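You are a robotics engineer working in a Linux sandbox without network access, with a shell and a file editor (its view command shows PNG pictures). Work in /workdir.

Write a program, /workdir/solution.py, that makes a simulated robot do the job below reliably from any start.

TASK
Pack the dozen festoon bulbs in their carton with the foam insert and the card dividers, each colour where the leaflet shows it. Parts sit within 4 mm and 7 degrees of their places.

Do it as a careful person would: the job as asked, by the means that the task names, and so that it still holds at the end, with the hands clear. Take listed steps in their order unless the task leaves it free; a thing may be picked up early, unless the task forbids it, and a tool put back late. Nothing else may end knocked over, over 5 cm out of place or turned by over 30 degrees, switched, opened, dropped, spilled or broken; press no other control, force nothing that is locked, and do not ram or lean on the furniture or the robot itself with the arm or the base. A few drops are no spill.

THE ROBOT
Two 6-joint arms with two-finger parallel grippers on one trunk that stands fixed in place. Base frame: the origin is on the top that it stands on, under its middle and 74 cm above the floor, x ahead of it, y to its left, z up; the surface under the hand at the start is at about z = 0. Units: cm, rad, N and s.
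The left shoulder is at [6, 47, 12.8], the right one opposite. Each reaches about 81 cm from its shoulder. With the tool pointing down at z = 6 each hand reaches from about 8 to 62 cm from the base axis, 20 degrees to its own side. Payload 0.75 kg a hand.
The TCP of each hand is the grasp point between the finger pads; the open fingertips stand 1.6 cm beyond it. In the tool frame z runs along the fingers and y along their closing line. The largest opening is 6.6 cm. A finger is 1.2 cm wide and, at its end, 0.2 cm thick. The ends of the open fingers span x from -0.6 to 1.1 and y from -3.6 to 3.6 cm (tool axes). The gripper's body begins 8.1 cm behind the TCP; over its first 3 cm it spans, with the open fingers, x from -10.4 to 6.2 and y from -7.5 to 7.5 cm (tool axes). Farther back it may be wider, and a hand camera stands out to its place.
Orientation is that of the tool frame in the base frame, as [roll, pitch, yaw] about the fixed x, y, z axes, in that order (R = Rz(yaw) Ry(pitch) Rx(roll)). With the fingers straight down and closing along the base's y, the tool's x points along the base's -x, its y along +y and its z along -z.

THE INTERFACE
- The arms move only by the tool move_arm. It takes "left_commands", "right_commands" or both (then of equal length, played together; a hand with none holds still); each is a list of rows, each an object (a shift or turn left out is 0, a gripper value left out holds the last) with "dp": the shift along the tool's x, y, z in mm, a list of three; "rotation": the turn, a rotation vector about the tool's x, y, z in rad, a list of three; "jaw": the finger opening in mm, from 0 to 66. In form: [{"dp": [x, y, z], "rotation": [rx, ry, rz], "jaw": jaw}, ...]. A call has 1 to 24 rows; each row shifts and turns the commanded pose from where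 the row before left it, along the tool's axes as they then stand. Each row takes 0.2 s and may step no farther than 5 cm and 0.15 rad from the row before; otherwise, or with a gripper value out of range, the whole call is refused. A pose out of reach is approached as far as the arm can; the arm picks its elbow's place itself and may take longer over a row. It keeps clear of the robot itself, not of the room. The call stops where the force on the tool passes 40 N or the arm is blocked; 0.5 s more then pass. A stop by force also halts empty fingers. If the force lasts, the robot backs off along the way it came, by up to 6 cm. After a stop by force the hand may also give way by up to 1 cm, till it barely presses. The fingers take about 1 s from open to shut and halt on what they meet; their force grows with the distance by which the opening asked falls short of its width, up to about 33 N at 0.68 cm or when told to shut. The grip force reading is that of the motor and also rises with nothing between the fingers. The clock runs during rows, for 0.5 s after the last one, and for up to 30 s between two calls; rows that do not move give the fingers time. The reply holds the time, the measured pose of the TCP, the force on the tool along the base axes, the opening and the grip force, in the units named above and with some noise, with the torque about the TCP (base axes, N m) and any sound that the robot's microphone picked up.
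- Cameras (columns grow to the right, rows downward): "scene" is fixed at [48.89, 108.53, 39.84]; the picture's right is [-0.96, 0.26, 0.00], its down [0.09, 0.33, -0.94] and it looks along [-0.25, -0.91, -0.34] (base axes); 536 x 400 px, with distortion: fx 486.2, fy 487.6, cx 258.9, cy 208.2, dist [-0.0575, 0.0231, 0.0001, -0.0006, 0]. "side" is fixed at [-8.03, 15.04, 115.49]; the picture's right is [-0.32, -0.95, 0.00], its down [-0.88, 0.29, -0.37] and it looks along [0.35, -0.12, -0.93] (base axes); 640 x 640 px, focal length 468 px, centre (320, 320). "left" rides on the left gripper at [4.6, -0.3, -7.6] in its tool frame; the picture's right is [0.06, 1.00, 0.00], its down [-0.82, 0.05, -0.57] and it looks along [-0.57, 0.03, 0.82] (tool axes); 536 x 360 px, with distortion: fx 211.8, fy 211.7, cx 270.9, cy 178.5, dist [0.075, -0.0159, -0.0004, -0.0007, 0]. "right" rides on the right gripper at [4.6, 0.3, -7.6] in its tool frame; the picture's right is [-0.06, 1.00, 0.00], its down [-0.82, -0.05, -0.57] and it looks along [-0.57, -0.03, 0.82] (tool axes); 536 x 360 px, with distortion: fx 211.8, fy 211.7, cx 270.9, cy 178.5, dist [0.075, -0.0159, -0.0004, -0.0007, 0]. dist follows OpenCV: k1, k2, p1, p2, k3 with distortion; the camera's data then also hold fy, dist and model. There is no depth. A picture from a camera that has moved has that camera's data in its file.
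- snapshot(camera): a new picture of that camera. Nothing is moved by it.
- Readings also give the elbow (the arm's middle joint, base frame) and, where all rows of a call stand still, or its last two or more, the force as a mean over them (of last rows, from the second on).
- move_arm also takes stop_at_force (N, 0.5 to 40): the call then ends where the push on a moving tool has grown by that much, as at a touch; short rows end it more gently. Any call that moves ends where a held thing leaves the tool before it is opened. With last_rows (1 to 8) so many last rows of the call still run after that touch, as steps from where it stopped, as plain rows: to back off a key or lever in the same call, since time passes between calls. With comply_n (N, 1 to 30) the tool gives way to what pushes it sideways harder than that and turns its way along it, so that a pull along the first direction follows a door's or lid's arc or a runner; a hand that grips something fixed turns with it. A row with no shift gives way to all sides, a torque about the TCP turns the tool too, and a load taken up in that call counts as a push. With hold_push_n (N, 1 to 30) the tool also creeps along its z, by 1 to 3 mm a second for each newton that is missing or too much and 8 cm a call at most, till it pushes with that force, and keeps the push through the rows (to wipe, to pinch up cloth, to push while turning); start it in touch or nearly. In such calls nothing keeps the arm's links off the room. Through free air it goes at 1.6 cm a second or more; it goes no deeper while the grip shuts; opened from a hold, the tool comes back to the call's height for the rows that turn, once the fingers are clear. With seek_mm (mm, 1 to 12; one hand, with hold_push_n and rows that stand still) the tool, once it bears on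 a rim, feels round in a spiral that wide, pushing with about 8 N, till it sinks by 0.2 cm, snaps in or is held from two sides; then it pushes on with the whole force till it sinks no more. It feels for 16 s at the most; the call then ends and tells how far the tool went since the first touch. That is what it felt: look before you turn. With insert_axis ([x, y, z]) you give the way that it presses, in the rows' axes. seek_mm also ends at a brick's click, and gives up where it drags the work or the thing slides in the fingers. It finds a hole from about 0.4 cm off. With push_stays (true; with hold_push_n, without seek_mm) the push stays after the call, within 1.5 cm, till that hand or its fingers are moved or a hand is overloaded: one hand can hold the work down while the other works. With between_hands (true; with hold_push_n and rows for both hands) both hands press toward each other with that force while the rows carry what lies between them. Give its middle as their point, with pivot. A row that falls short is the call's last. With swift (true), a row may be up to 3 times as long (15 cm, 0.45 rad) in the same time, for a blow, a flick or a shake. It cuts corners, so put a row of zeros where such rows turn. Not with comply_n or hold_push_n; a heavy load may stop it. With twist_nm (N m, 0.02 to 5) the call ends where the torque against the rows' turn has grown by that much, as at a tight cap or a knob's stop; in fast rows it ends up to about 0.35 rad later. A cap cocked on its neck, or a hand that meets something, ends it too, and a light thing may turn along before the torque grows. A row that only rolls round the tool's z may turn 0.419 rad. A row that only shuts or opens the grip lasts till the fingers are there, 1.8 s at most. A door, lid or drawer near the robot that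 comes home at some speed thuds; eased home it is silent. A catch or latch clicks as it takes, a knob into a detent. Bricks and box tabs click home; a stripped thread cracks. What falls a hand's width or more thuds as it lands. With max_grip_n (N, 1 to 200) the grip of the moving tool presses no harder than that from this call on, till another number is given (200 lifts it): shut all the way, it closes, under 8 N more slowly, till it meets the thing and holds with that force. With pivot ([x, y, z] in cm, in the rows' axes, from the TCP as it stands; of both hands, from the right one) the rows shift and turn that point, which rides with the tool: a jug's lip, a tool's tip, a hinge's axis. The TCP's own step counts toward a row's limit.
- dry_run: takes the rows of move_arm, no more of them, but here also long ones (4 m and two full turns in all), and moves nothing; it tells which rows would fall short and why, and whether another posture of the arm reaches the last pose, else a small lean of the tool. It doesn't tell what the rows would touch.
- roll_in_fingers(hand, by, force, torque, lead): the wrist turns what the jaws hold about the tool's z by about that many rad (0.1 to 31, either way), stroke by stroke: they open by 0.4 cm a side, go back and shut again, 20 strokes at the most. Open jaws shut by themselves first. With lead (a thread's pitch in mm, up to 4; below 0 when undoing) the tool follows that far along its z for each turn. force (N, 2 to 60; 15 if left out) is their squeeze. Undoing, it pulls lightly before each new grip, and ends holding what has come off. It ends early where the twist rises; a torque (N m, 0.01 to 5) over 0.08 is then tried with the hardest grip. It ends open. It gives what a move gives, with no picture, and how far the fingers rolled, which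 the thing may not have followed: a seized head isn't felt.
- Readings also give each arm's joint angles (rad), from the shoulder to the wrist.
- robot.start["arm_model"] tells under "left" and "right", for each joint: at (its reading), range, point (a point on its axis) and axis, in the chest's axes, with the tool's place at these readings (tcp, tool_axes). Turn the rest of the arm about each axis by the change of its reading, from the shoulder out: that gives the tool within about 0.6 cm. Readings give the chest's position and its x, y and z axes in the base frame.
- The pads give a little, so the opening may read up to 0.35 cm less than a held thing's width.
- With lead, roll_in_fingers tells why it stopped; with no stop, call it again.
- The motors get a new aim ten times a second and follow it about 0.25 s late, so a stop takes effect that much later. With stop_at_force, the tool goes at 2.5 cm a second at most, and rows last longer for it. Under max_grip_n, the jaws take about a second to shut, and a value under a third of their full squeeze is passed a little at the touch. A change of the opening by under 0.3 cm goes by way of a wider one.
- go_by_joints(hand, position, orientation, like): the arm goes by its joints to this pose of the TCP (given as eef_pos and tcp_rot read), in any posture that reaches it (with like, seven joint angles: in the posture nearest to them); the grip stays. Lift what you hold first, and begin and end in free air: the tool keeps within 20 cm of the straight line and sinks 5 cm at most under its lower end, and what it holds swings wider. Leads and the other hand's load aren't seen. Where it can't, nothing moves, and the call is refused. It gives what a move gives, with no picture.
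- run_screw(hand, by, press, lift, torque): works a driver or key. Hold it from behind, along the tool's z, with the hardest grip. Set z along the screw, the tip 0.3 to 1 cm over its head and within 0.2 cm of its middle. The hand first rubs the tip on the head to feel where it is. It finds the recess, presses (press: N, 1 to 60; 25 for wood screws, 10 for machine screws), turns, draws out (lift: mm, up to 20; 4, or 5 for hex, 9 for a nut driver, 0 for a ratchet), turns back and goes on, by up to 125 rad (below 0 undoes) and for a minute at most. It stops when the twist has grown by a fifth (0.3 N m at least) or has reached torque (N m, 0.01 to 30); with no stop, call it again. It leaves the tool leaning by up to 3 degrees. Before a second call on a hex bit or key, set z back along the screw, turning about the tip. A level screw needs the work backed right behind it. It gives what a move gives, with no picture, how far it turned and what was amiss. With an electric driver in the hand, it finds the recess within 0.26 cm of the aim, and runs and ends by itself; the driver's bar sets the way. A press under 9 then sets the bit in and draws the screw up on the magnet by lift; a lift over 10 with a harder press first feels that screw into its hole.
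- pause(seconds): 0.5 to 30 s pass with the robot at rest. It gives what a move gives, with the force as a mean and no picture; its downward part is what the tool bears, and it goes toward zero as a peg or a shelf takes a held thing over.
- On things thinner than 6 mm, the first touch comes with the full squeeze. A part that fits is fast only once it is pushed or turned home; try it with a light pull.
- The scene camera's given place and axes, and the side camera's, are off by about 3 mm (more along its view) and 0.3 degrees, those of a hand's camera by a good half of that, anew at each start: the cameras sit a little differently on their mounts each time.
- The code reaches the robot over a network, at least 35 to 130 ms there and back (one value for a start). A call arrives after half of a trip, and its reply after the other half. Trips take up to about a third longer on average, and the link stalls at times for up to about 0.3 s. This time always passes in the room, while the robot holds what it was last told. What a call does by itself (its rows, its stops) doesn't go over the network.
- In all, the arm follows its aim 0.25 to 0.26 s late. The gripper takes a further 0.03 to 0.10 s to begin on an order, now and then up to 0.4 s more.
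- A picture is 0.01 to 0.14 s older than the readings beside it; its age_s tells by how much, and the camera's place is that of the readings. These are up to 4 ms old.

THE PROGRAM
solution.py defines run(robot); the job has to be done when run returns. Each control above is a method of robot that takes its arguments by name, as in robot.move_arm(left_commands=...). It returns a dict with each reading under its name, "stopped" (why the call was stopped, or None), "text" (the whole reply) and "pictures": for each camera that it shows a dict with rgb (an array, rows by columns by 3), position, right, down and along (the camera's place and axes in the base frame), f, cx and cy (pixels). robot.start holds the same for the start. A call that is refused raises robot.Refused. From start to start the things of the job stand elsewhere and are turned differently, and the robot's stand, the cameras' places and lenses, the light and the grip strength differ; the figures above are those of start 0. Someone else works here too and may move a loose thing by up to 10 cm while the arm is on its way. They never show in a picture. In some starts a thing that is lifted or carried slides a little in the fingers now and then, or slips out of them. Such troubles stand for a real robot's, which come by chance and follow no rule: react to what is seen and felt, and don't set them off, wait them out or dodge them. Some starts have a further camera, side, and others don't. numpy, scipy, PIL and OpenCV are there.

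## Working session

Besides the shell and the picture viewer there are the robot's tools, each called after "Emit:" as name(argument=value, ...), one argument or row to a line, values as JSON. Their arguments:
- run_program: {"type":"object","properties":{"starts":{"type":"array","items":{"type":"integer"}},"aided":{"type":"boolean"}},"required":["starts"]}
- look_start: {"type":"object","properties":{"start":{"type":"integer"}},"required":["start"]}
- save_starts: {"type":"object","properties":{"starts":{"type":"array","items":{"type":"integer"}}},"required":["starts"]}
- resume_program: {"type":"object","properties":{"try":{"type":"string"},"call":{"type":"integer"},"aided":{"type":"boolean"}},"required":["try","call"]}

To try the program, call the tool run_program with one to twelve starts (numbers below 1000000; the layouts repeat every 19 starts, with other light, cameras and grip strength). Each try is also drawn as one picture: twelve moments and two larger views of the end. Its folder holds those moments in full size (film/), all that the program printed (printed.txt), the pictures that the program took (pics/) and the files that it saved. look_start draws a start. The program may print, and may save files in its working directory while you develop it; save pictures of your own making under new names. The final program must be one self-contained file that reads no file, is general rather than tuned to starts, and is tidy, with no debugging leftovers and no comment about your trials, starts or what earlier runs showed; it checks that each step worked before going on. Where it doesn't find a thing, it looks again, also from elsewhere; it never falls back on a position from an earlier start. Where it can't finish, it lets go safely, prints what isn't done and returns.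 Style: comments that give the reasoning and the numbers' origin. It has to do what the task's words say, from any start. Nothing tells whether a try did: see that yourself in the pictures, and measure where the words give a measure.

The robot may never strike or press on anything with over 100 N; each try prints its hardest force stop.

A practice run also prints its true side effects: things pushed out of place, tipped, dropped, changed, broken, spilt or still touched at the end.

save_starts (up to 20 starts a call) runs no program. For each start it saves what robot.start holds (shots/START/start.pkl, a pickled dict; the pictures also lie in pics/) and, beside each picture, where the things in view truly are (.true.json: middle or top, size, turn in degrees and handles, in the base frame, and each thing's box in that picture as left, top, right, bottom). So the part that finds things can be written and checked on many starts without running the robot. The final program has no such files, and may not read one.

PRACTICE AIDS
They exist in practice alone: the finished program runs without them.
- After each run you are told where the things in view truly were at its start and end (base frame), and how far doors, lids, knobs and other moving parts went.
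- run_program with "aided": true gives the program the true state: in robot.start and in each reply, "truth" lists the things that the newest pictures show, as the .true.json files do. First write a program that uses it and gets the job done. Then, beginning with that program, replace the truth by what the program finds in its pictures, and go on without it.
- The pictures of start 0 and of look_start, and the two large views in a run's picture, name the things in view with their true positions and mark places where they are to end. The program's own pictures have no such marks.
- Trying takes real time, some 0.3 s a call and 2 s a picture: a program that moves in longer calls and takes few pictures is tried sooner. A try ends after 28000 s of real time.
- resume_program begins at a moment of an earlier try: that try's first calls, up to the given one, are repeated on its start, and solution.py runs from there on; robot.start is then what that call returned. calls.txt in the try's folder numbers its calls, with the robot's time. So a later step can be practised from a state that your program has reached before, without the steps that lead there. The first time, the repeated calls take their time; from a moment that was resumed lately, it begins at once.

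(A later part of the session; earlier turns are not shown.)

```bash
cd /workdir && cat src/20_edges.py src/25_globes.py
```

```text
# ---------------------------------------------------------------------------
# Edge models and how they are laid on a picture
# ---------------------------------------------------------------------------

# How an edge looks from its inner side: coloured glass, brown card, brighter than what
# lies beyond it (foam, paper, the tray round its holes), darker (the fingers), or either (metal).
COLOURS = ("red", "yellow", "green", "blue")
CARD, BRIGHT, DARK, METAL = 4, 5, 6, 7


class Shape:
    """Points along a thing's edges, and the boxes and balls with which it hides others."""

    def __init__(self):
        # A row: point, normals of the two faces that meet there, look, length it stands for.
        self.edges = np.zeros((0, 11))
        self.boxes, self.balls = [], []
        self.feet = []  # the points that go in first
        self.thickness = 0  # between the pads

    def seen_from(self, eye):
        """A round thing's edges depend on where it is seen from."""
        return self

    def as_cover(self):
        cover = Shape()
        cover.boxes, cover.balls = self.boxes, self.balls
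        return cover

    def add(self, points, face, other, look, length):
        rows = np.zeros((len(points), 11))
        rows[:, :3], rows[:, 3:6], rows[:, 6:9] = points, face, other
        rows[:, 9], rows[:, 10] = look, length
        self.edges = np.vstack([self.edges, rows])

    def line(self, a, b, face, other, look):
        a, b = np.array(a, float), np.array(b, float)
        count = int(norm(b - a) / 0.2) + 1
        steps = (np.arange(count)[:, None] + 0.5) / count
        self.add(a + steps * (b - a), face, other, look, norm(b - a) / count)

    def rectangle(self, low, high, z, look, hole=False):
        for axis in (0, 1):
            for side, sign in ((low, -1), (high, 1)):
                a, b = np.array([*low[:2], z], float), np.array([*high[:2], z], float)
                a[axis] = b[axis] = side[axis]
                self.line(a, b, Z, np.eye(3)[axis] * (-sign if hole else sign), look)

    def hole(self, centre, radius):
        turn = np.arange(40) * np.pi / 20
        out = np.c_[np.cos(turn), np.sin(turn), 0 * turn]
        self.add(centre + radius * out, Z, -out, BRIGHT, np.pi / 20 * radius)

    def box(self, low, high):
        # Shrunk a little, so that a box does not hide its own near edges.
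        self.boxes.append((np.array(low) + 0.03, np.array(high) - 0.03))

    def skin(self):
        """Centres and radii of balls that stand for it while it is carried."""
        return np.vstack([np.c_[self.edges[::6, :3], 0 * self.edges[::6, 0]], *(np.r_[ball] for ball in self.balls)])

    def distance(self, points):
        """From each point (in this shape's frame) to the nearest box or ball; below 0 inside."""
        nearest = np.full(len(points), 99.0)
        for low, high in self.boxes:
            out = np.maximum(low - points, points - high)
            nearest = np.minimum(nearest, norm(np.maximum(out, 0), axis=1) + np.minimum(out.max(1), 0))
        if self.balls:
            centres, radii = zip(*self.balls)
            nearest = np.minimum(nearest, (cdist(points, centres) - radii).min(1))
        return nearest

    def hides(self, eye, points):
        """Which of the points (all in this shape's frame) it hides from the eye."""
        rays = points - eye + 1e-9
        hidden = np.zeros(len(points), bool)
        if self.boxes:
            ways = (np.array(self.boxes)[:, :, None] - eye) / rays
            enter, leave = ways.min(1).max(2), ways.max(1).min(2)
            hidden |= ((enter < leave) & (enter < 1) & (leave > 0)).any(0)
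        if self.balls:
            centres, radii = (np.array(part) for part in zip(*self.balls))
            share = np.clip(rays @ (centres - eye).T / (rays * rays).sum(1, keepdims=True), 0, 1)
            hidden |= (norm(eye + share[..., None] * rays[:, None] - centres, axis=2) < radii).any(1)
        return hidden


class View:
    """A picture with its lens."""

    def __init__(self, picture, cast=1):
        self.rgb = cv2.GaussianBlur(np.float32(picture["rgb"] / cast), (0, 0), 0.6)
        self.slopes = [cv2.Sobel(self.rgb, cv2.CV_32F, 1 - k, k) / 8 for k in (0, 1)]
        self.focal = np.array([picture["f"], picture.get("fy", picture["f"])])
        self.centre = np.array([picture["cx"], picture["cy"]]) - 0.5  # to pixel indices
        self.dist = np.array(picture.get("dist", np.zeros(5)), float)
        axes = np.array([picture[k] for k in ("right", "down", "along")], float).T
        self.told = frame(picture["position"], Rotation.from_matrix(axes).as_matrix())
        self.camera = None
        self.free = np.ones(self.rgb.shape[:2], np.uint8)  # 0 where the own fingers are
        height, width = self.free.shape
        corners = self.rays(np.array([[0, 0], [width, 0], [0, height], [width, height]]))
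        self.widest = 1.1 * (1 / corners[:, 2] ** 2 - 1).max()

    def project(self, points):
        """Pixels of points given in the camera's frame."""
        depth = np.maximum(points[..., 2], 0.05)
        x, y = points[..., 0] / depth, points[..., 1] / depth
        k1, k2, p1, p2, k3 = self.dist
        r2 = x * x + y * y
        near = np.minimum(r2, self.widest)  # the polynomial folds back outside the picture
        gain, skew = 1 + near * (k1 + near * (k2 + near * k3)), near / np.maximum(r2, 1e-9)
        u = x * gain + skew * (2 * p1 * x * y + p2 * (r2 + 2 * x * x))
        v = y * gain + skew * (p1 * (r2 + 2 * y * y) + 2 * p2 * x * y)
        return np.stack([u, v], -1) * self.focal + self.centre

    def rays(self, pixels):
        flat = ((np.asarray(pixels, float) - self.centre) / self.focal).reshape(-1, 1, 2)
        flat = cv2.undistortPoints(flat, np.eye(3), self.dist).reshape(-1, 2)
        return unit(np.c_[flat, np.ones(len(flat))])

    def inside(self, pixels, margin=3):
        size = np.array(self.free.shape[::-1])
        return ((pixels > margin) & (pixels < size - 1 - margin)).all(-1)

    def shows(self, pixels):
        return self.inside(pixels) & (sample(self.free, pixels) > 0)


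def sample(image, pixels):
    """The image at these pixels, which may come in an array of any shape."""
    flat = np.clip(pixels, -9, 9999).astype(np.float32).reshape(-1, 2)
    padded = np.zeros((len(flat) // 1024 + 1, 1024, 2), np.float32)  # remap limits the width
    padded.reshape(-1, 2)[:len(flat)] = flat
    values = cv2.remap(image, padded, None, cv2.INTER_LINEAR, borderMode=cv2.BORDER_REPLICATE)
    return values.reshape(-1, *image.shape[2:])[:len(flat)].reshape(*pixels.shape[:-1], *image.shape[2:])


def ramp(value, zero, one):
    return np.clip((value - zero) / (one - zero), 0, 1)


def colour_cast(rgb):
    """A camera's cast, from the brightest of its greys: paper, foam or table."""
    pixels = rgb.reshape(-1, 3).astype(float)
    greys = pixels[(np.ptp(pixels, axis=1) <= 0.25 * pixels.max(1)) & (pixels.max(1) < 250)]
    white = greys[greys.min(1) >= np.percentile(greys.min(1), 92)].mean(0)
    return np.clip(white / white.mean(), 0.88, 1.12)


def cardness(rgb):
    """0 to 1: how much a colour is that of the card, whose red : green : blue is about 1 : 0.75 : 0.45."""
    red = rgb[..., 0] + 4
    green, blue = (rgb[..., 1] + 4) / red, (rgb[..., 2] + 4) / red
    return ramp(blue, 0.8, 0.68) * ramp(blue, 0.15, 0.25) * ramp(green, 0.45, 0.55) * ramp(green, 1.0, 0.92)


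def glassness(rgb):
    """0 to 1 for each of the four COLOURS. Yellow has narrow bounds since the card's hue comes up
    to 39 degrees, and blue needs more saturation than the 0.3 of the walls."""
    hsv = cv2.cvtColor(np.float32(rgb).reshape(-1, 1, 3) + 4, cv2.COLOR_RGB2HSV).reshape(rgb.shape)
    off = abs((hsv[..., :1] - [2, 52, 132, 222] + 180) % 360 - 180)
    return (ramp(off / [18, 11.5, 35, 16], 1, 0.75) * ramp(hsv[..., 1:2] - [0.3, 0.45, 0.25, 0.33], 0, 0.12)
            * ramp(hsv[..., 2:], 12, 20))


def visible_edges(view, shapes, poses, index, spacing):
    """The edge points of one shape that the camera sees, some `spacing` pixels apart.

    Gives the points (shape's frame), their pixels, the outward normals in the picture, their
    look, and whether each lies on an outline. `poses` are in the camera's frame.
    """
    edges, pose = shapes[index].edges, poses[index]
    points = apply(pose, edges[:, :3])
    face, other = edges[:, 3:6] @ pose[:3, :3].T, edges[:, 6:9] @ pose[:3, :3].T
    look = edges[:, 9]
    face_on, other_on = (face * unit(points)).sum(1) < -0.03, (other * unit(points)).sum(1) < -0.03
    pixels = view.project(points)
    along = (view.project(points + 0.01 * np.cross(face, other)) - pixels) / 0.01
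    outward = view.project(points + 0.01 * np.where(face_on[:, None], other, face)) - pixels
    normals = unit(along[:, ::-1] * [1, -1])
    normals *= np.sign((normals * outward).sum(1))[:, None]
    keep = (face_on | (other_on & (look == CARD))) & (points[:, 2] > 1) & view.inside(pixels)
    keep &= view.shows(pixels) | (look == DARK)
    run = np.cumsum(np.where(keep, norm(along, axis=1) * edges[:, 10], 0)) // spacing
    keep = np.flatnonzero(keep & (np.diff(run, prepend=0) > 0))
    for shape, place in zip(shapes, poses):
        back = inv(place)
        keep = keep[~shape.hides(back[:3, 3], apply(back, points[keep]))]
    return edges[keep, :3], pixels[keep], normals[keep], look[keep], (face_on != other_on)[keep]


def edge_candidates(view, pixels, normals, look, outline, reach):
    """Steps in colour across each expected edge: their offsets, and how well each suits its look."""
    offsets = np.arange(-reach - 2, reach + 3)
    line = pixels[:, None] + offsets[:, None] * normals[:, None]
    across = normals[:, None, ::-1] * [1, -1]
    rgb, gx, gy = (sum(sample(image, line + k * across) for k in (-1.5, 0, 1.5)) / 3
                   for image in (view.rgb, *view.slopes))
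    nx, ny = normals[:, 0, None, None], normals[:, 1, None, None]
    slope = gx * nx + gy * ny
    size, askew = norm(slope, axis=2), norm(gx * ny - gy * nx, axis=2)[:, 2:-2]
    before, step, after = size[:, 1:-3], size[:, 2:-2], size[:, 3:-1]
    peak = (step > before) & (step >= after) & view.inside(line[:, 2:-2], 2)
    peak &= view.shows(line[:, 2:-2]) | (look == DARK)[:, None]
    where = offsets[2:-2] + 0.5 * (after - before) / np.maximum(2 * step - before - after, 1e-6) * peak
    inner, outer, falls = rgb[:, :-4], rgb[:, 4:], slope[:, 2:-2].sum(2) < 0
    contrast = step / (rgb[:, 2:-2].mean(2) + 25)
    card_in, card_out = cardness(inner), cardness(outer)
    # Card against card shows mainly by its cut edge, which mostly catches more light than the sides.
    on_card = card_in * np.maximum(outline[:, None] * (1 - card_out), card_out * np.where(falls, 0.7, 0.4))
    on_glass = ((glassness(inner) - glassness(outer)).clip(0) * (look[:, None, None] == range(4))).sum(2)
    on_grey = (1 - 0.7 * card_in) * np.where((look == METAL)[:, None], 0.6, falls == (look == BRIGHT)[:, None])
    suits = np.where((look == CARD)[:, None], on_card * ramp(contrast, 0.012, 0.05),
                     np.where((look < CARD)[:, None], on_glass, on_grey) * ramp(contrast, 0.02, 0.12))
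    suits = suits * peak * ramp(askew / (step + 1e-6), 0.7, 0.3)
    best = np.argsort(-suits, axis=1)[:, :2 + reach // 8]
    return np.take_along_axis(where, best, 1), np.take_along_axis(suits, best, 1)


def settle(slopes, where, suits, starts, widths):
    """Expectation-maximisation of edge offsets = slopes @ z, with z ~ N(0, 1) beforehand.

    Many starts are followed at once while the width within which a step counts as the edge
    shrinks; the worse half is dropped at each width. Gives the best z, its information matrix
    and how well each edge point was met.
    """
    z, size = starts, slopes.shape[1]
    outer = (slopes[:, :, None] * slopes[:, None, :]).reshape(len(slopes), -1)
    for width in widths:
        for _ in range(3):
            miss = where - (z @ slopes.T)[:, :, None]
            weight = suits * np.exp(-0.5 * (miss / width) ** 2)
            met = weight.max(2)
            weight /= weight.sum(2, keepdims=True) + 0.15  # 0.15: the edge may be hidden
            # Neighbouring points err alike, so each counts for a half.
            weight *= 0.5 / width ** 2
            info = (weight.sum(2) @ outer).reshape(-1, size, size) + np.eye(size)
            z = np.linalg.solve(info, ((weight * where).sum(2) @ slopes)[..., None])[..., 0]
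        order = np.argsort((z * z).sum(1) - np.log(met + 0.15).sum(1))
        z = z[order[:max(len(z) // 2, 1)]]
    return z[0], info[order[0]], met[order[0]]


def align(sights, poses_at, mean, cov):
    """Correct a Gaussian estimate so that shapes' edges lie on those of some pictures.

    A sight is a view with its list of shapes; poses_at(state) gives, sight by sight, each shape's
    pose in the camera's frame. Returns the new mean and covariance and, for each sight and shape,
    how many of its edge points were met and how many were in view.
    """
    poses = poses_at(mean)
    tally = np.array([[[0, len(shape.edges) and len(visible_edges(view, shapes, poses[v], k, 5)[0])]
                       for k, shape in enumerate(shapes)] for v, (view, shapes) in enumerate(sights)])
    used = list(zip(*np.nonzero(tally[..., 1])))
    if not used:
        return mean, cov, tally
    # Only the few directions of the state that move these shapes are searched.
    spread, axes = np.linalg.eigh(cov)
    root = axes[:, spread > 1e-12] * np.sqrt(spread[spread > 1e-12])
    moves = inv(poses) @ np.array([poses_at(mean + 1e-3 * column) for column in root.T])
    effect = np.concatenate([moves[:, v, k, (0, 1, 2, 2, 0, 1), (3, 3, 3, 1, 2, 0)].T for v, k in used]) * 1e3
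    _, sizes, ways = np.linalg.svd(effect, full_matrices=False)
    basis = root @ ways[sizes > 1e-4].T
    z, info = np.zeros(basis.shape[1]), np.eye(basis.shape[1])
    for stage in range(3):
        state = mean + basis @ z
        poses = poses_at(state)
        nudged = np.array([poses_at(state + 1e-3 * column) for column in basis.T])
        edges = [visible_edges(*sights[v], poses[v], k, 5 if stage else 8) for v, k in used]
        slopes = []
        for (v, k), (points, pixels, normals, *_) in zip(used, edges):
            moved = sights[v][0].project(points @ nudged[:, v, k, :3, :3].transpose(0, 2, 1) + nudged[:, v, k, None, :3, 3])
            slopes.append(((moved - pixels) * normals).sum(2).T * 1e3)
        owner = np.concatenate([[n] * len(part) for n, part in enumerate(slopes)])
        if len(owner) < 8:
            return mean, cov, tally
        if stage == 0:
            doubt = max(np.percentile(norm(part, axis=1), 80) for part in slopes if len(part))  # in pixels
            reach = int(np.clip(3 * doubt + 3, 6, 48))
            starts = np.random.default_rng(0).normal(size=(int(np.clip(25 * doubt, 32, 300)), len(z)))
            starts[0] = 0
            widths = np.geomspace(np.clip(doubt / 2, 1.5, 6), 1.2, 5)
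        else:
            reach, starts, widths = 6, z[None], (2, 1.3, 0.9) if stage == 1 else (0.9, 0.7)
        found = [edge_candidates(sights[v][0], *part[1:], reach) for (v, _), part in zip(used, edges) if len(part[0])]
        where, suits = (np.concatenate(part) for part in zip(*found))
        slopes = np.concatenate(slopes)
        z, info, met = settle(slopes, where + (slopes @ z)[:, None], suits, starts, widths)
    for n, place in enumerate(used):  # a fit gains nothing by turning edges out of view
        tally[place] = (met[owner == n] > 0.12).sum(), max((owner == n).sum(), tally[place][1])
    return mean + basis @ z, cov - basis @ (np.eye(len(z)) - inv(info)) @ basis.T, tally


def find_globes(view):
    """Round patches of the bulbs' colours: the colour, the ray to the middle and the angle to the rim."""
    glass, rng, found = glassness(view.rgb), np.random.default_rng(0), []
    turn = np.arange(60) * 2.4  # a sunflower's seeds sample a disc evenly
    disc = np.sqrt(np.arange(60) / 70)[:, None] * np.c_[np.cos(turn), np.sin(turn)]
    for colour in range(len(COLOURS)):
        # Blur carries a hue out over a dark ground: the rim is where the colour has half its strength.
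        strength = np.ptp(view.rgb, axis=2) * (glass[..., colour] > 0.5)
        mask = np.uint8(strength > 0.45 * cv2.dilate(strength, np.ones((5, 5))))
        mask = cv2.morphologyEx(mask, cv2.MORPH_OPEN, np.ones((3, 3), np.uint8))
        outlines = cv2.findContours(mask, cv2.RETR_EXTERNAL, cv2.CHAIN_APPROX_NONE)[0]
        cv2.drawContours(mask, outlines, -1, 1, cv2.FILLED)  # over the white glints
        for outline in outlines:
            rays = view.rays(outline[:, 0])[view.shows(outline[:, 0])]
            while len(rays) > 25:
                # The rays that graze a ball form a cone, which any three of them define.
                a, b, c = rays[rng.integers(len(rays), size=(3, 400))]
                axes = unit(np.cross(b - a, c - a))
                axes *= np.sign((axes * a).sum(1))[:, None]
                angles = np.arccos((axes * a).sum(1).clip(0.7, 0.9995))
                off = np.arccos((axes @ rays.T).clip(-1, 1)) - angles[:, None]
                on_rim = abs(off) < 0.003 + 0.006 * angles[:, None]
                first = unit(np.cross(axes, a))
                across = np.stack([first, np.cross(axes, first)], 1)
                inside = view.project(axes[:, None] + np.tan(angles)[:, None, None] * (disc @ across))
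                filled = sample(mask, inside).mean(1)
                best = np.argmax(on_rim.sum(1) * filled * (filled > 0.55))
                around = across[best] @ rays[on_rim[best]].T
                if filled[best] <= 0.55 or len(set(np.arctan2(*around) // (np.pi / 12))) < 11:  # of 24 sectors
                    break
                axis = np.linalg.lstsq(rays[on_rim[best]], np.ones(on_rim[best].sum()), rcond=None)[0]
                found.append((colour, unit(axis), np.arccos(min(1 / norm(axis), 0.9999)) + 0.0015))  # to the pixels' rim
                rays = rays[off[best] > 0.012]
    return found
```

```bash
cd /workdir && cat src/30_parts.py src/40_arm.py
```

```text
# ---------------------------------------------------------------------------
# The parts, measured from calibrated pictures
# ---------------------------------------------------------------------------

PITCH = 6.1  # from cell to cell
FOAM = np.array([12.1, 9.05, 2.5])  # half length, half width, height
HOLE_RADIUS, GROOVE_DEPTH = 1.43, 1.0
LONG, SHORT = np.array([12.1, 0.15, 5.4]), np.array([9.05, 0.15, 4.4])  # as FOAM
GLOBE, STEM = 2.25, 5.55  # the globe's radius, and the way from its centre to the cap's tip
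LYING = np.radians(79)  # the tilt of a bulb that rests on its globe and its cap

# The bench's frame: origin on the table under the carton's middle, x away from the robot.
CARTON_OUT, CARTON_IN = np.array([9.58, 12.63, 0]), np.array([9.24, 12.29, 0])
FLOOR, RIM = 0.4, 8.6
RACK_Y, RACK_FLOOR = 18.0 + 3.6 * np.arange(5), 0.8
TRAY_HOLES = [np.array([x, y, 0.4]) for x in (-8.7, -1.9, 4.9, 11.7) for y in (-22.8, -30.0, -37.2)]
TRAY_TOP = 2.85
WALL_AHEAD, WALL_RIGHT = 38.5, -61.5
LEAFLET = np.array([29.7, 21.0, 0])  # height and half width of an A3 sheet; it leans back by 30 degrees
CHART, CHART_PITCH = np.array([4.45, -13.4, 0]), 2.17  # the dots of its panel "from above"

# The hand, in the tool's frame.
PAD_X, TIP_Z = 0.27, 1.6  # the middle of a finger's end


def carton_shape():
    shape = Shape()
    shape.rectangle(-CARTON_OUT, CARTON_OUT, RIM, CARD)
    shape.rectangle(-CARTON_IN, CARTON_IN, RIM, CARD, hole=True)
    for a, b in itertools.product((-1, 1), repeat=2):
        corner = CARTON_OUT * [a, b, 0]
        shape.line(corner + 2.5 * Z, corner + RIM * Z, a * X, b * Y, CARD)  # a nest hides its foot
    for wall in (X, Y):
        inner = CARTON_IN * wall - CARTON_OUT * (1 - wall)
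        shape.box(inner, CARTON_OUT + RIM * Z)
        shape.box(-CARTON_OUT, RIM * Z - inner)
    return shape


def tray_shape():
    shape = Shape()
    for hole in TRAY_HOLES:
        shape.hole(np.r_[hole[:2], TRAY_TOP], 1.37)
    shape.box([-12.1, -40.8, 0], [15.1, -19.2, TRAY_TOP])
    return shape


def furniture_shape():
    """Table, walls and the dividers' rack."""
    shape = Shape()
    shape.box([-50, -100, -9], [99, 150, 0])
    shape.box([WALL_AHEAD, -100, 0], [99, 150, 200])
    shape.box([-50, -100, 0], [99, WALL_RIGHT, 55])
    shape.box([-7.5, 16.5, 0], [7.5, 34, 2.6])
    return shape


def robot_base_shape(shoulders):
    """The arms' feet, and the mast that leans back from the base frame's origin."""
    shape = Shape()
    for shoulder in shoulders:
        foot = shoulder * [1, 1, 0]
        shape.box(foot - [10.2, 10.2, 0], foot + [10.2, 10.2, 0.4])
        shape.box(foot - [19, 5, 0], foot + [0, 5, 7])
        shape.balls += [(foot + 3 * Z, 7.0), (foot + 7 * Z, 7.0), (shoulder, 5.5)]
    shape.balls += [(3 * Z, 5.8), (8 * Z, 4.5)] + [(np.array([-0.25, 0, 1]) * z, 3.5) for z in range(12, 60, 4)]
    return shape


def leaflet_shape():
    """Origin: the middle of its lower edge; x up the page, z out of it."""
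    shape = Shape()
    shape.rectangle(-LEAFLET * Y, LEAFLET, 0, BRIGHT)
    for back in (3, 8, 13):  # the wedge that it lies on
        shape.box(-LEAFLET * Y - back * Z, LEAFLET - 1.7 * (back - 3) * X)
    return shape


def foam_shape():
    shape = Shape()
    shape.rectangle(-FOAM, FOAM, FOAM[2], BRIGHT)
    for a, b in itertools.product((-1.5, -0.5, 0.5, 1.5), (-1, 0, 1)):
        shape.hole(np.array([a * PITCH, b * PITCH, FOAM[2]]), HOLE_RADIUS)
    shape.box(FOAM * [-1, -1, 0], FOAM)
    shape.feet = FOAM * list(itertools.product((-1, 1), (-1, 1), [0]))
    shape.thickness = PITCH - 2 * HOLE_RADIUS  # it is held by two neighbouring holes
    return shape


def card_shape(size):
    """Origin: the middle of the lower edge. Long cards have slots above, short ones below."""
    shape = Shape()
    slots = np.array([-1, 0, 1] if size is LONG else [-0.5, 0.5]) * PITCH
    for a, b in itertools.product((-1, 1), repeat=2):
        shape.line(size * [a, b, 0], size * [a, b, 1], a * X, b * Y, CARD)
    for b in (-1, 1):
        shape.line(size * [-1, b, 1], size * [1, b, 1], Z, b * Y, CARD)
        shape.line(size * [-1, b, 0], size * [1, b, 0], b * Y, -Z, CARD)
    x, z = shape.edges[:, 0], shape.edges[:, 2]
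    mouth = (abs(x[:, None] - slots).min(1) < 0.8) & np.isclose(z, size[2] if size is LONG else 0)
    shape.edges = shape.edges[~mouth]
    shape.box(size * [-1, -1, 0], size)
    shape.feet, shape.thickness = size * [X, -X], 2 * size[1]
    return shape


class BulbShape(Shape):
    """Origin: the globe's centre, with the cap towards -z."""

    # Distances from the globe's centre, and the radii there.
    NECK = np.array([[1.2, 1.6, 2.0, 2.5, 3.1, 4.9], [1.9, 1.66, 1.47, 1.37, 1.33, 1.3]])
    GLASS_ENDS = 3.1

    def __init__(self, colour):
        super().__init__()
        self.colour, self.feet, self.thickness = colour, [-STEM * Z], 2 * GLOBE
        self.balls = [(0 * Z, GLOBE - 0.03), (-2.6 * Z, 1.26), (-4.3 * Z, 1.26)]

    def seen_from(self, eye):
        shape = self.as_cover()
        turn = np.arange(120) * np.pi / 60
        ring, share = np.c_[np.cos(turn), np.sin(turn), 0 * turn], min(GLOBE / norm(eye), 0.9)
        normals = ring @ turn_onto(Z, eye).T * np.sqrt(1 - share ** 2) + unit(eye) * share
        rays = unit(GLOBE * normals - eye)
        # Where the neck lies behind the globe's rim there is no edge to see.
        clear = np.min([norm(np.cross(-way * Z - eye, rays), axis=1) - radius
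                        for way, radius in self.NECK.T[2:5]], axis=0) > 0.15
        shape.add(GLOBE * normals[clear], -rays[clear], normals[clear], self.colour, 0.12)
        shape.add(1.33 * ring - self.GLASS_ENDS * Z, ring, -Z, self.colour, 0.07)
        way = np.arange(1.5, 4.8, 0.12)
        radius = np.interp(way, *self.NECK)
        slope = -np.gradient(radius, way)
        cosine = (radius + slope * (eye[2] + way)) / max(norm(eye[:2]), 1e-6)
        way, radius, slope, cosine = np.array([way, radius, slope, cosine])[:, abs(cosine) < 0.9]
        for side in (-1, 1):
            turn = np.arctan2(eye[1], eye[0]) + side * np.arccos(cosine)
            out = np.c_[np.cos(turn), np.sin(turn)]
            points = np.c_[out * radius[:, None], -way]
            look = np.where(way < self.GLASS_ENDS, self.colour, METAL)
            shape.add(points, unit(eye - points), unit(np.c_[out, -slope]), look, 0.12)
        return shape


class FingerShape(Shape):
    """An arm's fingers as its own camera sees them."""

    def __init__(self, arm):
        super().__init__()
        self.arm = arm

    def corners(self, side):
        """The root of the pad's far edge, three corners of the end, and the ridge on the back."""
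        corners = [[-1.70, 0.415, -2.5], [-0.23, 0.01, TIP_Z], [0.76, 0.01, TIP_Z],
                   [0.76, 0.21, TIP_Z], [1.405, 1.53, -1.5]]
        return (corners + Y * self.arm.opening / 2) * [1, side, 1]

    def seen_from(self, eye):
        shape = Shape()
        for side in (-1, 1):
            root, far, near, back, ridge = self.corners(side)
            for a, b, outward in ((far, root, -side * Y), (far, near, -side * Y), (back, ridge, Z)):
                other = unit(np.cross(b - a, eye - a))
                face = unit(np.cross(other, b - a))
                shape.line(a + 0.06 * (b - a), b - 0.06 * (b - a), face, other * np.sign(other @ outward), DARK)
        return shape

    def as_cover(self):
        """To other cameras it is the whole arm that hides things."""
        cover, balls = Shape(), self.arm.balls(self.arm.joints)
        balls = balls[balls[:, 3] > 0]
        cover.balls = list(zip(apply(inv(self.arm.pose()), balls[:, :3]), balls[:, 3]))
        return cover

    def blot_out(self, view, pose):
        """Mark where the fingers, and the rail behind them, cover the picture."""
        for side in (-1, 1):
            root, far, near, back, ridge = view.project(apply(pose, self.corners(side)))
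            outline = [far + 9 * (root - far), far, near, back, ridge, ridge + [side * 600, 0], ridge + [side * 600, 900]]
            cv2.fillPoly(view.free, [np.int32(outline)], 0)
        view.free = cv2.erode(view.free, np.ones((11, 11), np.uint8))


@functools.lru_cache(None)
def hand_balls(opening):
    """Centres and radii of balls that fill the hand. The finger ends, which have to go between
    the dividers, are traced along their four ridges by balls without size."""
    balls = [[-8.7, 0, -11.6, 3.1], [-5, 0, -12, 2], [5.2, 0, -8.6, 1.3]]  # both camera housings
    balls += [[0, 0, z, 3.7] for z in (-13, -16.5, -20)]
    for side in (-1, 1):
        half = opening / 2
        balls += [[0, side * y, -9.3, 2.6] for y in (1.8, 5.3)]  # the rail
        balls += [[x, side * (half + 1.4), z, 1.4] for x, z in ((-1.3, -3.8), (1.8, -3.8), (-0.7, -6.2), (1.1, -6.2))]
        balls += [[PAD_X, side * (half + 0.9), -1.7, 0.7]]
        for back, way in itertools.product(np.arange(0, 4.3, 0.25), (-1, 1)):
            balls.append([PAD_X + way * (0.5 + 0.38 * back), side * (half + 0.1 * back), TIP_Z - back, 0])
            balls.append([PAD_X + way * (0.5 + 0.25 * back), side * (half + 0.21 + 0.43 * back), TIP_Z - back, 0])
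    return np.array(balls)


# ---------------------------------------------------------------------------
# What is believed about where everything is
# ---------------------------------------------------------------------------


class Trouble(Exception):
    """A step did not work."""


class OutOfReach(Trouble):
    """The arm did not go all the way."""


class Belief:
    """One Gaussian over the errors of all things, cameras and arms, so that every picture
    also calibrates the arm that took it."""

    def __init__(self):
        self.mean, self.cov = np.zeros(0), np.zeros((0, 0))

    def add(self, sigmas):
        slot = slice(len(self.mean), len(self.mean) + len(sigmas))
        self.mean, self.cov = np.pad(self.mean, (0, len(sigmas))), np.pad(self.cov, (0, len(sigmas)))
        self.forget(slot, sigmas)
        return slot

    def forget(self, slot, sigmas, keep=0.0):
        """Let these errors fade towards new ones of the given size."""
        self.mean[slot] *= keep
        self.cov[slot] *= keep
        self.cov[:, slot] *= keep
        self.cov[slot, slot] += np.diag(np.square(sigmas)) * (1 - keep ** 2)

    def doubt(self, slot, sigmas):
        self.cov[slot, slot] += np.diag(np.square(sigmas))

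    def learn(self, miss_at, sigma):
        """Take in that miss_at(state) is zero, give or take sigma."""
        miss = miss_at(self.mean)
        slopes = np.array([miss_at(self.mean + step) - miss for step in 1e-5 * np.eye(len(self.mean))]).T / 1e-5
        gain = self.cov @ slopes.T @ inv(slopes @ self.cov @ slopes.T + np.eye(len(miss)) * sigma ** 2)
        self.mean, self.cov = self.mean - gain @ miss, self.cov - gain @ slopes @ self.cov


class Thing:
    """Something whose pose hangs on that of a parent (a thing, an arm, or None for the room)."""

    def __init__(self, belief, name, shape=None, parent=None, base=np.eye(4), sigmas=(0,) * 6):
        self.belief, self.name, self.shape, self.parent, self.base = belief, name, shape, parent, base
        self.slot, self.known = belief.add(sigmas), (None, None)

    def pose(self, state=None):
        state = self.belief.mean if state is None else state
        key = state[self.slot].tobytes()
        if key != self.known[0]:
            self.known = key, small_move(state[self.slot])
        own = self.base @ self.known[1]
        return own if self.parent is None else self.parent.pose(state) @ own

    def put(self, parent, pose, sigmas):
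        """From now on it is at this pose, as surely as sigmas say, and goes with the parent."""
        self.parent, self.base = parent, pose if parent is None else inv(parent.pose()) @ pose
        self.belief.forget(self.slot, sigmas)

    def hang_on(self, parent):
        """It stays where it is, but goes with this parent from now on."""
        self.parent, self.base = parent, inv(parent.pose()) @ self.parent.pose() @ self.base


# ---------------------------------------------------------------------------
# An arm
# ---------------------------------------------------------------------------


STILL = {"dp": [0, 0, 0]}


def tool_axes(heading, lean=0.0):
    """Fingers down and leant towards the heading, which is also where the hand's camera looks."""
    return rot(Z * heading) @ rot(Y * (np.pi - lean))


def rows_through(poses):
    steps = [six_of(inv(a) @ b) for a, b in zip(poses, poses[1:])]
    return [{"dp": (10 * step[:3]).tolist(), "rotation": step[3:].tolist()} for step in steps]


class Arm:
    # How far each joint stays behind its aim for friction, from moves in both directions.
    FRICTION = np.array([0.0015, 0.007, 0.007, 0.002, 0.003, 0.003])
    # How closely a joint that is moved comes to where it should.
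    SCATTER = np.array([0.0012, 0.003, 0.003, 0.002, 0.0025, 0.003])
    # What the calibration leaves unexplained; it changes over about a radian of joint travel.
    REST = np.array([0.06, 0.06, 0.06, 0.0025, 0.0025, 0.0025])

    def __init__(self, robot, name, belief):
        self.robot, self.name, self.belief = robot, name, belief
        model = robot.start["arm_model"][name]
        points = np.array(model["point"]) + robot.start["chest position"]
        self.shoulder = points[1]
        self.upper, self.fore = norm(points[3] - points[1]), norm(points[5] - points[3])
        self.hand = norm(np.array(model["tcp"]) - model["point"][5])
        self.crook = np.arctan2(6, 30)  # the upper arm is 30 cm long, with the elbow 6 cm to its side
        self.limits = np.delete(model["range"], 2, axis=0)
        # Errors of the readings: the foot's pose, the joints' zeros, their sag under gravity, the rest.
        self.slot = belief.add(np.r_[[1.0] * 3, [0.01] * 3, 0.015, 0.025, 0.025, [0.04] * 3, [0.008] * 4])
        self.rest = belief.add(self.REST)
        self.known = (None, None)
        self.held = self.other = None
        self.read(robot.start)
        self.restart()
        self.home = self.inverse(frame(self.shoulder * [1, 0.85, 0] + [30, 0, 23], tool_axes(0)))
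        self.mount = inv(self.forward(self.joints)[0]) @ View(robot.start["pictures"][name]).told
        self.camera = Thing(belief, name, None, self, self.mount, [0.13, 0.13, 0.22] + [0.003] * 3)
        self.fingers = Thing(belief, "fingers", FingerShape(self), self)
        # The fingertips lie only some millimetres from where they are read, however the joints err.
        for azimuth, reach in ((0, 30), (0.5, 45), (1, 30)):
            heading = -np.sign(self.shoulder[1]) * azimuth
            read = frame(self.shoulder + rot(Z * heading) @ X * reach, tool_axes(heading))
            joints = self.inverse(read)
            belief.learn(lambda state: self.pose(state, joints)[:3, 3] - read[:3, 3], 0.9)

    # Kinematics. The six joints count in the same sense for both arms.

    def forward(self, joints):
        """The tool's pose as it is read, with the elbow, the wrist and the wrist's first two axes."""
        swing = rot(Z * joints[0])
        elbow = self.shoulder + swing @ rot(Y * (joints[1] + self.crook)) @ Z * self.upper
        fore = swing @ rot(Y * (joints[1] + joints[2])) @ rot(Z * joints[3])
        wrist = elbow + fore[:, 2] * self.fore
        axes = fore @ rot(Y * joints[4]) @ rot(Z * joints[5])
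        return frame(wrist + axes[:, 2] * self.hand, axes), elbow, wrist, fore

    def inverse(self, read):
        """The joints for a pose as it is read; out of reach they are those of the stretched arm."""
        wrist = read[:3, 3] - read[:3, 2] * self.hand - self.shoulder
        span = np.clip(norm(wrist), 1, self.upper + self.fore - 1e-6)
        azimuth = np.arctan2(wrist[1], wrist[0])
        slope = angle_between(wrist, Z) - np.arccos((self.upper ** 2 + span ** 2 - self.fore ** 2) / (2 * self.upper * span))
        bend = np.arccos((span ** 2 - self.upper ** 2 - self.fore ** 2) / (2 * self.upper * self.fore))
        rest = (rot(Z * azimuth) @ rot(Y * (slope + bend))).T @ read[:3, :3]
        return np.array([azimuth, slope - self.crook, bend + self.crook, np.arctan2(rest[1, 2], rest[0, 2]),
                         np.arccos(np.clip(rest[2, 2], -1, 1)), np.arctan2(rest[2, 1], -rest[2, 0])])

    def pose(self, state=None, joints=None):
        """Where the tool truly is."""
        state = self.belief.mean if state is None else state
        joints = self.joints if joints is None else joints
        errors, rest = state[self.slot], state[self.rest]
        key = errors.tobytes() + rest.tobytes() + joints.tobytes()
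        if key != self.known[0]:
            read, elbow, wrist, fore = self.forward(joints)
            outward, pull = rot(Z * joints[0])[:, 0], np.array([-read[1, 2], read[0, 2], 0])
            load = [(wrist - self.shoulder) @ outward / 40, (wrist - elbow) @ outward / 30,
                    pull @ fore[:, 2], pull @ fore[:, 1]]
            bent = joints + errors[6:12]
            bent[1:5] += errors[12:] * load
            self.known = key, small_move(errors[:6]) @ self.forward(bent)[0] @ small_move(rest)
        return self.known[1]

    def solve(self, pose):
        """The joints that truly bring the tool to this pose."""
        joints = self.inverse(pose)
        for _ in range(3):
            joints = self.inverse(pose @ inv(self.pose(None, joints)) @ self.forward(joints)[0])
        return joints

    def allows(self, joints, margin=1.0):
        """Inside the limits, and far enough from a straight elbow or wrist to be steered finely.
        Plans keep the whole margin, so that corrections can use part of it."""
        room = np.r_[joints - self.limits[:, 0], self.limits[:, 1] - joints, 1.7 - abs(joints[3])].min()
        return bool(min(room / 0.12, (joints[2] - self.crook) / 0.36, joints[4] / 0.3) > margin)

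    def outward(self, point):
        """The way from the shoulder's upright axis to a point."""
        return (point - self.shoulder) * [1, 1, 0]

    def leant(self, pose):
        """The pose, leant about the TCP towards the shoulder as far as it takes to be in reach,
        and moved out of a cone round the arm's own base."""
        out = self.outward(pose[:3, 3])
        place = pose[:3, 3] + unit(out) * max(min(7 + pose[2, 3] / 2, 16) - norm(out), 0)
        poses = (frame(place, rot(unit(np.cross(out, Z)) * lean) @ pose[:3, :3]) for lean in np.arange(0, 0.8, 0.03))
        return next((pose for pose in poses if self.allows(self.solve(pose), 0.8)), frame(place, pose[:3, :3]))

    def accepts(self, poses):
        """Whether the controller, which keeps the hand up to 4 cm off the robot, lets it go through these poses."""
        first = self.solve(poses[0])
        above = np.r_[first[0], self.home[1:5], first[5]]
        path = [*np.linspace(self.aim, above, 9), *np.linspace(above, first, 9)[1:], *map(self.solve, poses[1:])]
        rows = rows_through([self.forward(joints)[0] for joints in path])
        return "fall short" not in self.robot.dry_run(**{self.name + "_commands": rows})["text"]

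    def balls(self, joints, opening=None):
        """Centres and radii of balls that fill the upper arm (the first five), forearm and hand."""
        _, elbow, wrist, _ = self.forward(joints)
        along = rot(Z * joints[0]) @ rot(Y * joints[1]) @ Z
        links = [self.shoulder + along * way for way in (14, 18, 22, 26, 30)] + list(np.linspace(elbow, wrist, 8))
        hand = hand_balls(round(self.opening if opening is None else opening, 1))
        return np.r_[np.c_[links, np.full(len(links), 2.8)], np.c_[apply(self.pose(None, joints), hand[:, :3]), hand[:, 3]]]

    # Moving

    def read(self, reply):
        axes = Rotation.from_euler("xyz", reply[self.name + "_tcp_rot"]).as_matrix()
        self.joints = self.inverse(frame(reply[self.name + "_eef_pos"], axes))
        self.opening = reply[self.name + "_gripper_width"]
        self.force = np.array(reply[self.name + "_ft_force"])

    def restart(self):
        """At the start and after a stop, the commanded pose is the measured one."""
        self.aim, self.bias = self.joints.copy(), np.zeros((2, 6))

    def send(self, rows, **options):
        for first in range(0, len(rows), 24):
            before = self.joints
            reply = self.robot.move_arm(**{self.name + "_commands": rows[first:first + 24]}, **options)
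            self.read(reply)
            self.other.read(reply)
            self.belief.forget(self.rest, self.REST, np.exp(-norm(self.joints - before)))
            if reply["stopped"]:
                self.restart()
                raise Trouble(f"the {self.name} arm was stopped: {reply['stopped']}")
            if "out of reach" in reply["text"]:  # the rest of the rows is dropped
                self.aim = self.joints + self.lag(self.joints, np.sign(self.joints - before))
                raise OutOfReach(f"the {self.name} arm came too close to the robot")

    def lag(self, joints, way):
        """How far the joints stay behind their aims as they turn one way (1) or the other (-1).
        A joint that is to stand (0) is aimed halfway, where friction holds it best."""
        lags = self.bias + [-self.FRICTION, self.FRICTION]
        stretch = max(norm((self.forward(joints)[2] - self.shoulder)[:2]) - 20, 0)
        lags[:, 1] += -0.00085 * stretch, 0.01 - 0.00022 * stretch  # the shoulder's grow with its load
        return lags.mean(0) + way * (lags[1] - lags[0]) / 2

    def follow(self, path, free=True):
        """Go through these joint positions, each aimed beyond by what friction holds back.

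        In free air, what is missed at the end is remembered and added to later aims.
        """
        rows, before, way = [], self.joints, np.zeros(6)
        for joints in path:
            turning = abs(joints - before) > 0.4 * self.SCATTER
            way = np.where(turning, np.sign(joints - before), way)
            before = np.where(turning, joints, before)
            aim = joints + self.lag(joints, way)
            step = six_of(inv(self.forward(self.aim)[0]) @ self.forward(aim)[0])
            count = int(max(norm(step[:3]) / 4.8, norm(step[3:]) / 0.145)) + 1  # a row's limits
            rows += rows_through([small_move(step * share) for share in np.linspace(0, 1, count + 1)])
            self.aim = aim
        self.send(rows + [STILL] * (len(rows) > 2))
        if free:
            # What holds for one way holds for the other too, except at the shoulder and the elbow.
            carries = np.where(way == [[-1], [1]], 1, [1, 0, 0.3, 1, 1, 1])
            self.bias = np.clip(self.bias + 0.45 * carries * (path[-1] - self.joints), -0.03, 0.03)

    def paced(self, joints_at, pace):
        """Samples of a way, joints_at(0 to 1), that start and end gently and step at most `pace` cm
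        and 0.1 rad, which leaves room for the friction's share under a row's limit."""
        count = 1
        while True:
            share = np.arange(count + 1) / count
            path = [joints_at(t) for t in share - 0.1 * np.sin(2 * np.pi * share)]
            poses = [self.forward(joints)[0] for joints in path]
            steps = np.array([six_of(inv(a) @ b) for a, b in zip(poses, poses[1:])])
            over = max(norm(steps[:, :3], axis=1).max() / pace, norm(steps[:, 3:], axis=1).max() / 0.1)
            if over <= 1:
                return path[1:]
            count = int(count * over) + 1

    def swing(self, joints):
        """Go there by the joints."""
        start = self.joints
        self.follow(self.paced(lambda t: start + t * (joints - start), 2.5 if self.held else 3.3))

    def slide(self, pose, pace=1.5, free=True):
        """Go there in a straight line."""
        start = self.pose()
        change = six_of(inv(start) @ pose)
        if not self.allows(self.solve(pose), 0.3):
            raise OutOfReach(f"the {self.name} arm does not reach far enough")
        self.follow(self.paced(lambda t: self.solve(start @ small_move(t * change)), pace), free)

    def miss(self, pose, points):
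        """How far these points of the tool's frame are from where they would be at the pose."""
        return apply(pose, points) - apply(self.pose(), points)

    def nudge(self, pose, points):
        """Make up a small miss of these points with those joints that do more good than harm."""
        def misses(joints):
            now = self.pose(None, joints)
            shifts = (apply(pose, points) - apply(now, points)) * [1, 1, 0.4] / np.sqrt(len(points))
            return np.r_[shifts.ravel(), 4 * six_of(inv(now) @ pose)[3:]]

        miss = misses(self.joints)
        slopes = np.array([miss - misses(self.joints + step) for step in 1e-4 * np.eye(6)]).T / 1e-4
        plans = []
        for used in list(itertools.product((0, 1), repeat=6))[1:]:
            change = np.linalg.lstsq(slopes * used, miss, rcond=None)[0]
            plans.append((norm(miss - slopes @ change) ** 2 + norm(slopes * used * self.SCATTER) ** 2, change))
        self.follow([self.joints + min(plans, key=lambda plan: plan[0])[1]])

    def steer(self, pose, points, tolerance, tries=6):
        """Go there, and correct until the points are within the tolerance (2.5 times that in height)."""
        for _ in range(tries):
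            miss = self.miss(pose, points)
            if norm(miss * [1, 1, 0.4], axis=1).max() < tolerance:
                break
            if norm(miss, axis=1).max() > 1.2 or norm(six_of(inv(pose) @ self.pose())[3:]) > 0.05:
                self.slide(pose)
            else:
                self.nudge(pose, points)

    def jaws(self, opening, force=200):
        self.send([{"jaw": 10 * opening}, STILL, STILL], max_grip_n=force)
        if opening and abs(self.opening - opening) > 0.1:  # the gripper is sometimes late
            self.send([STILL] * 3)
```

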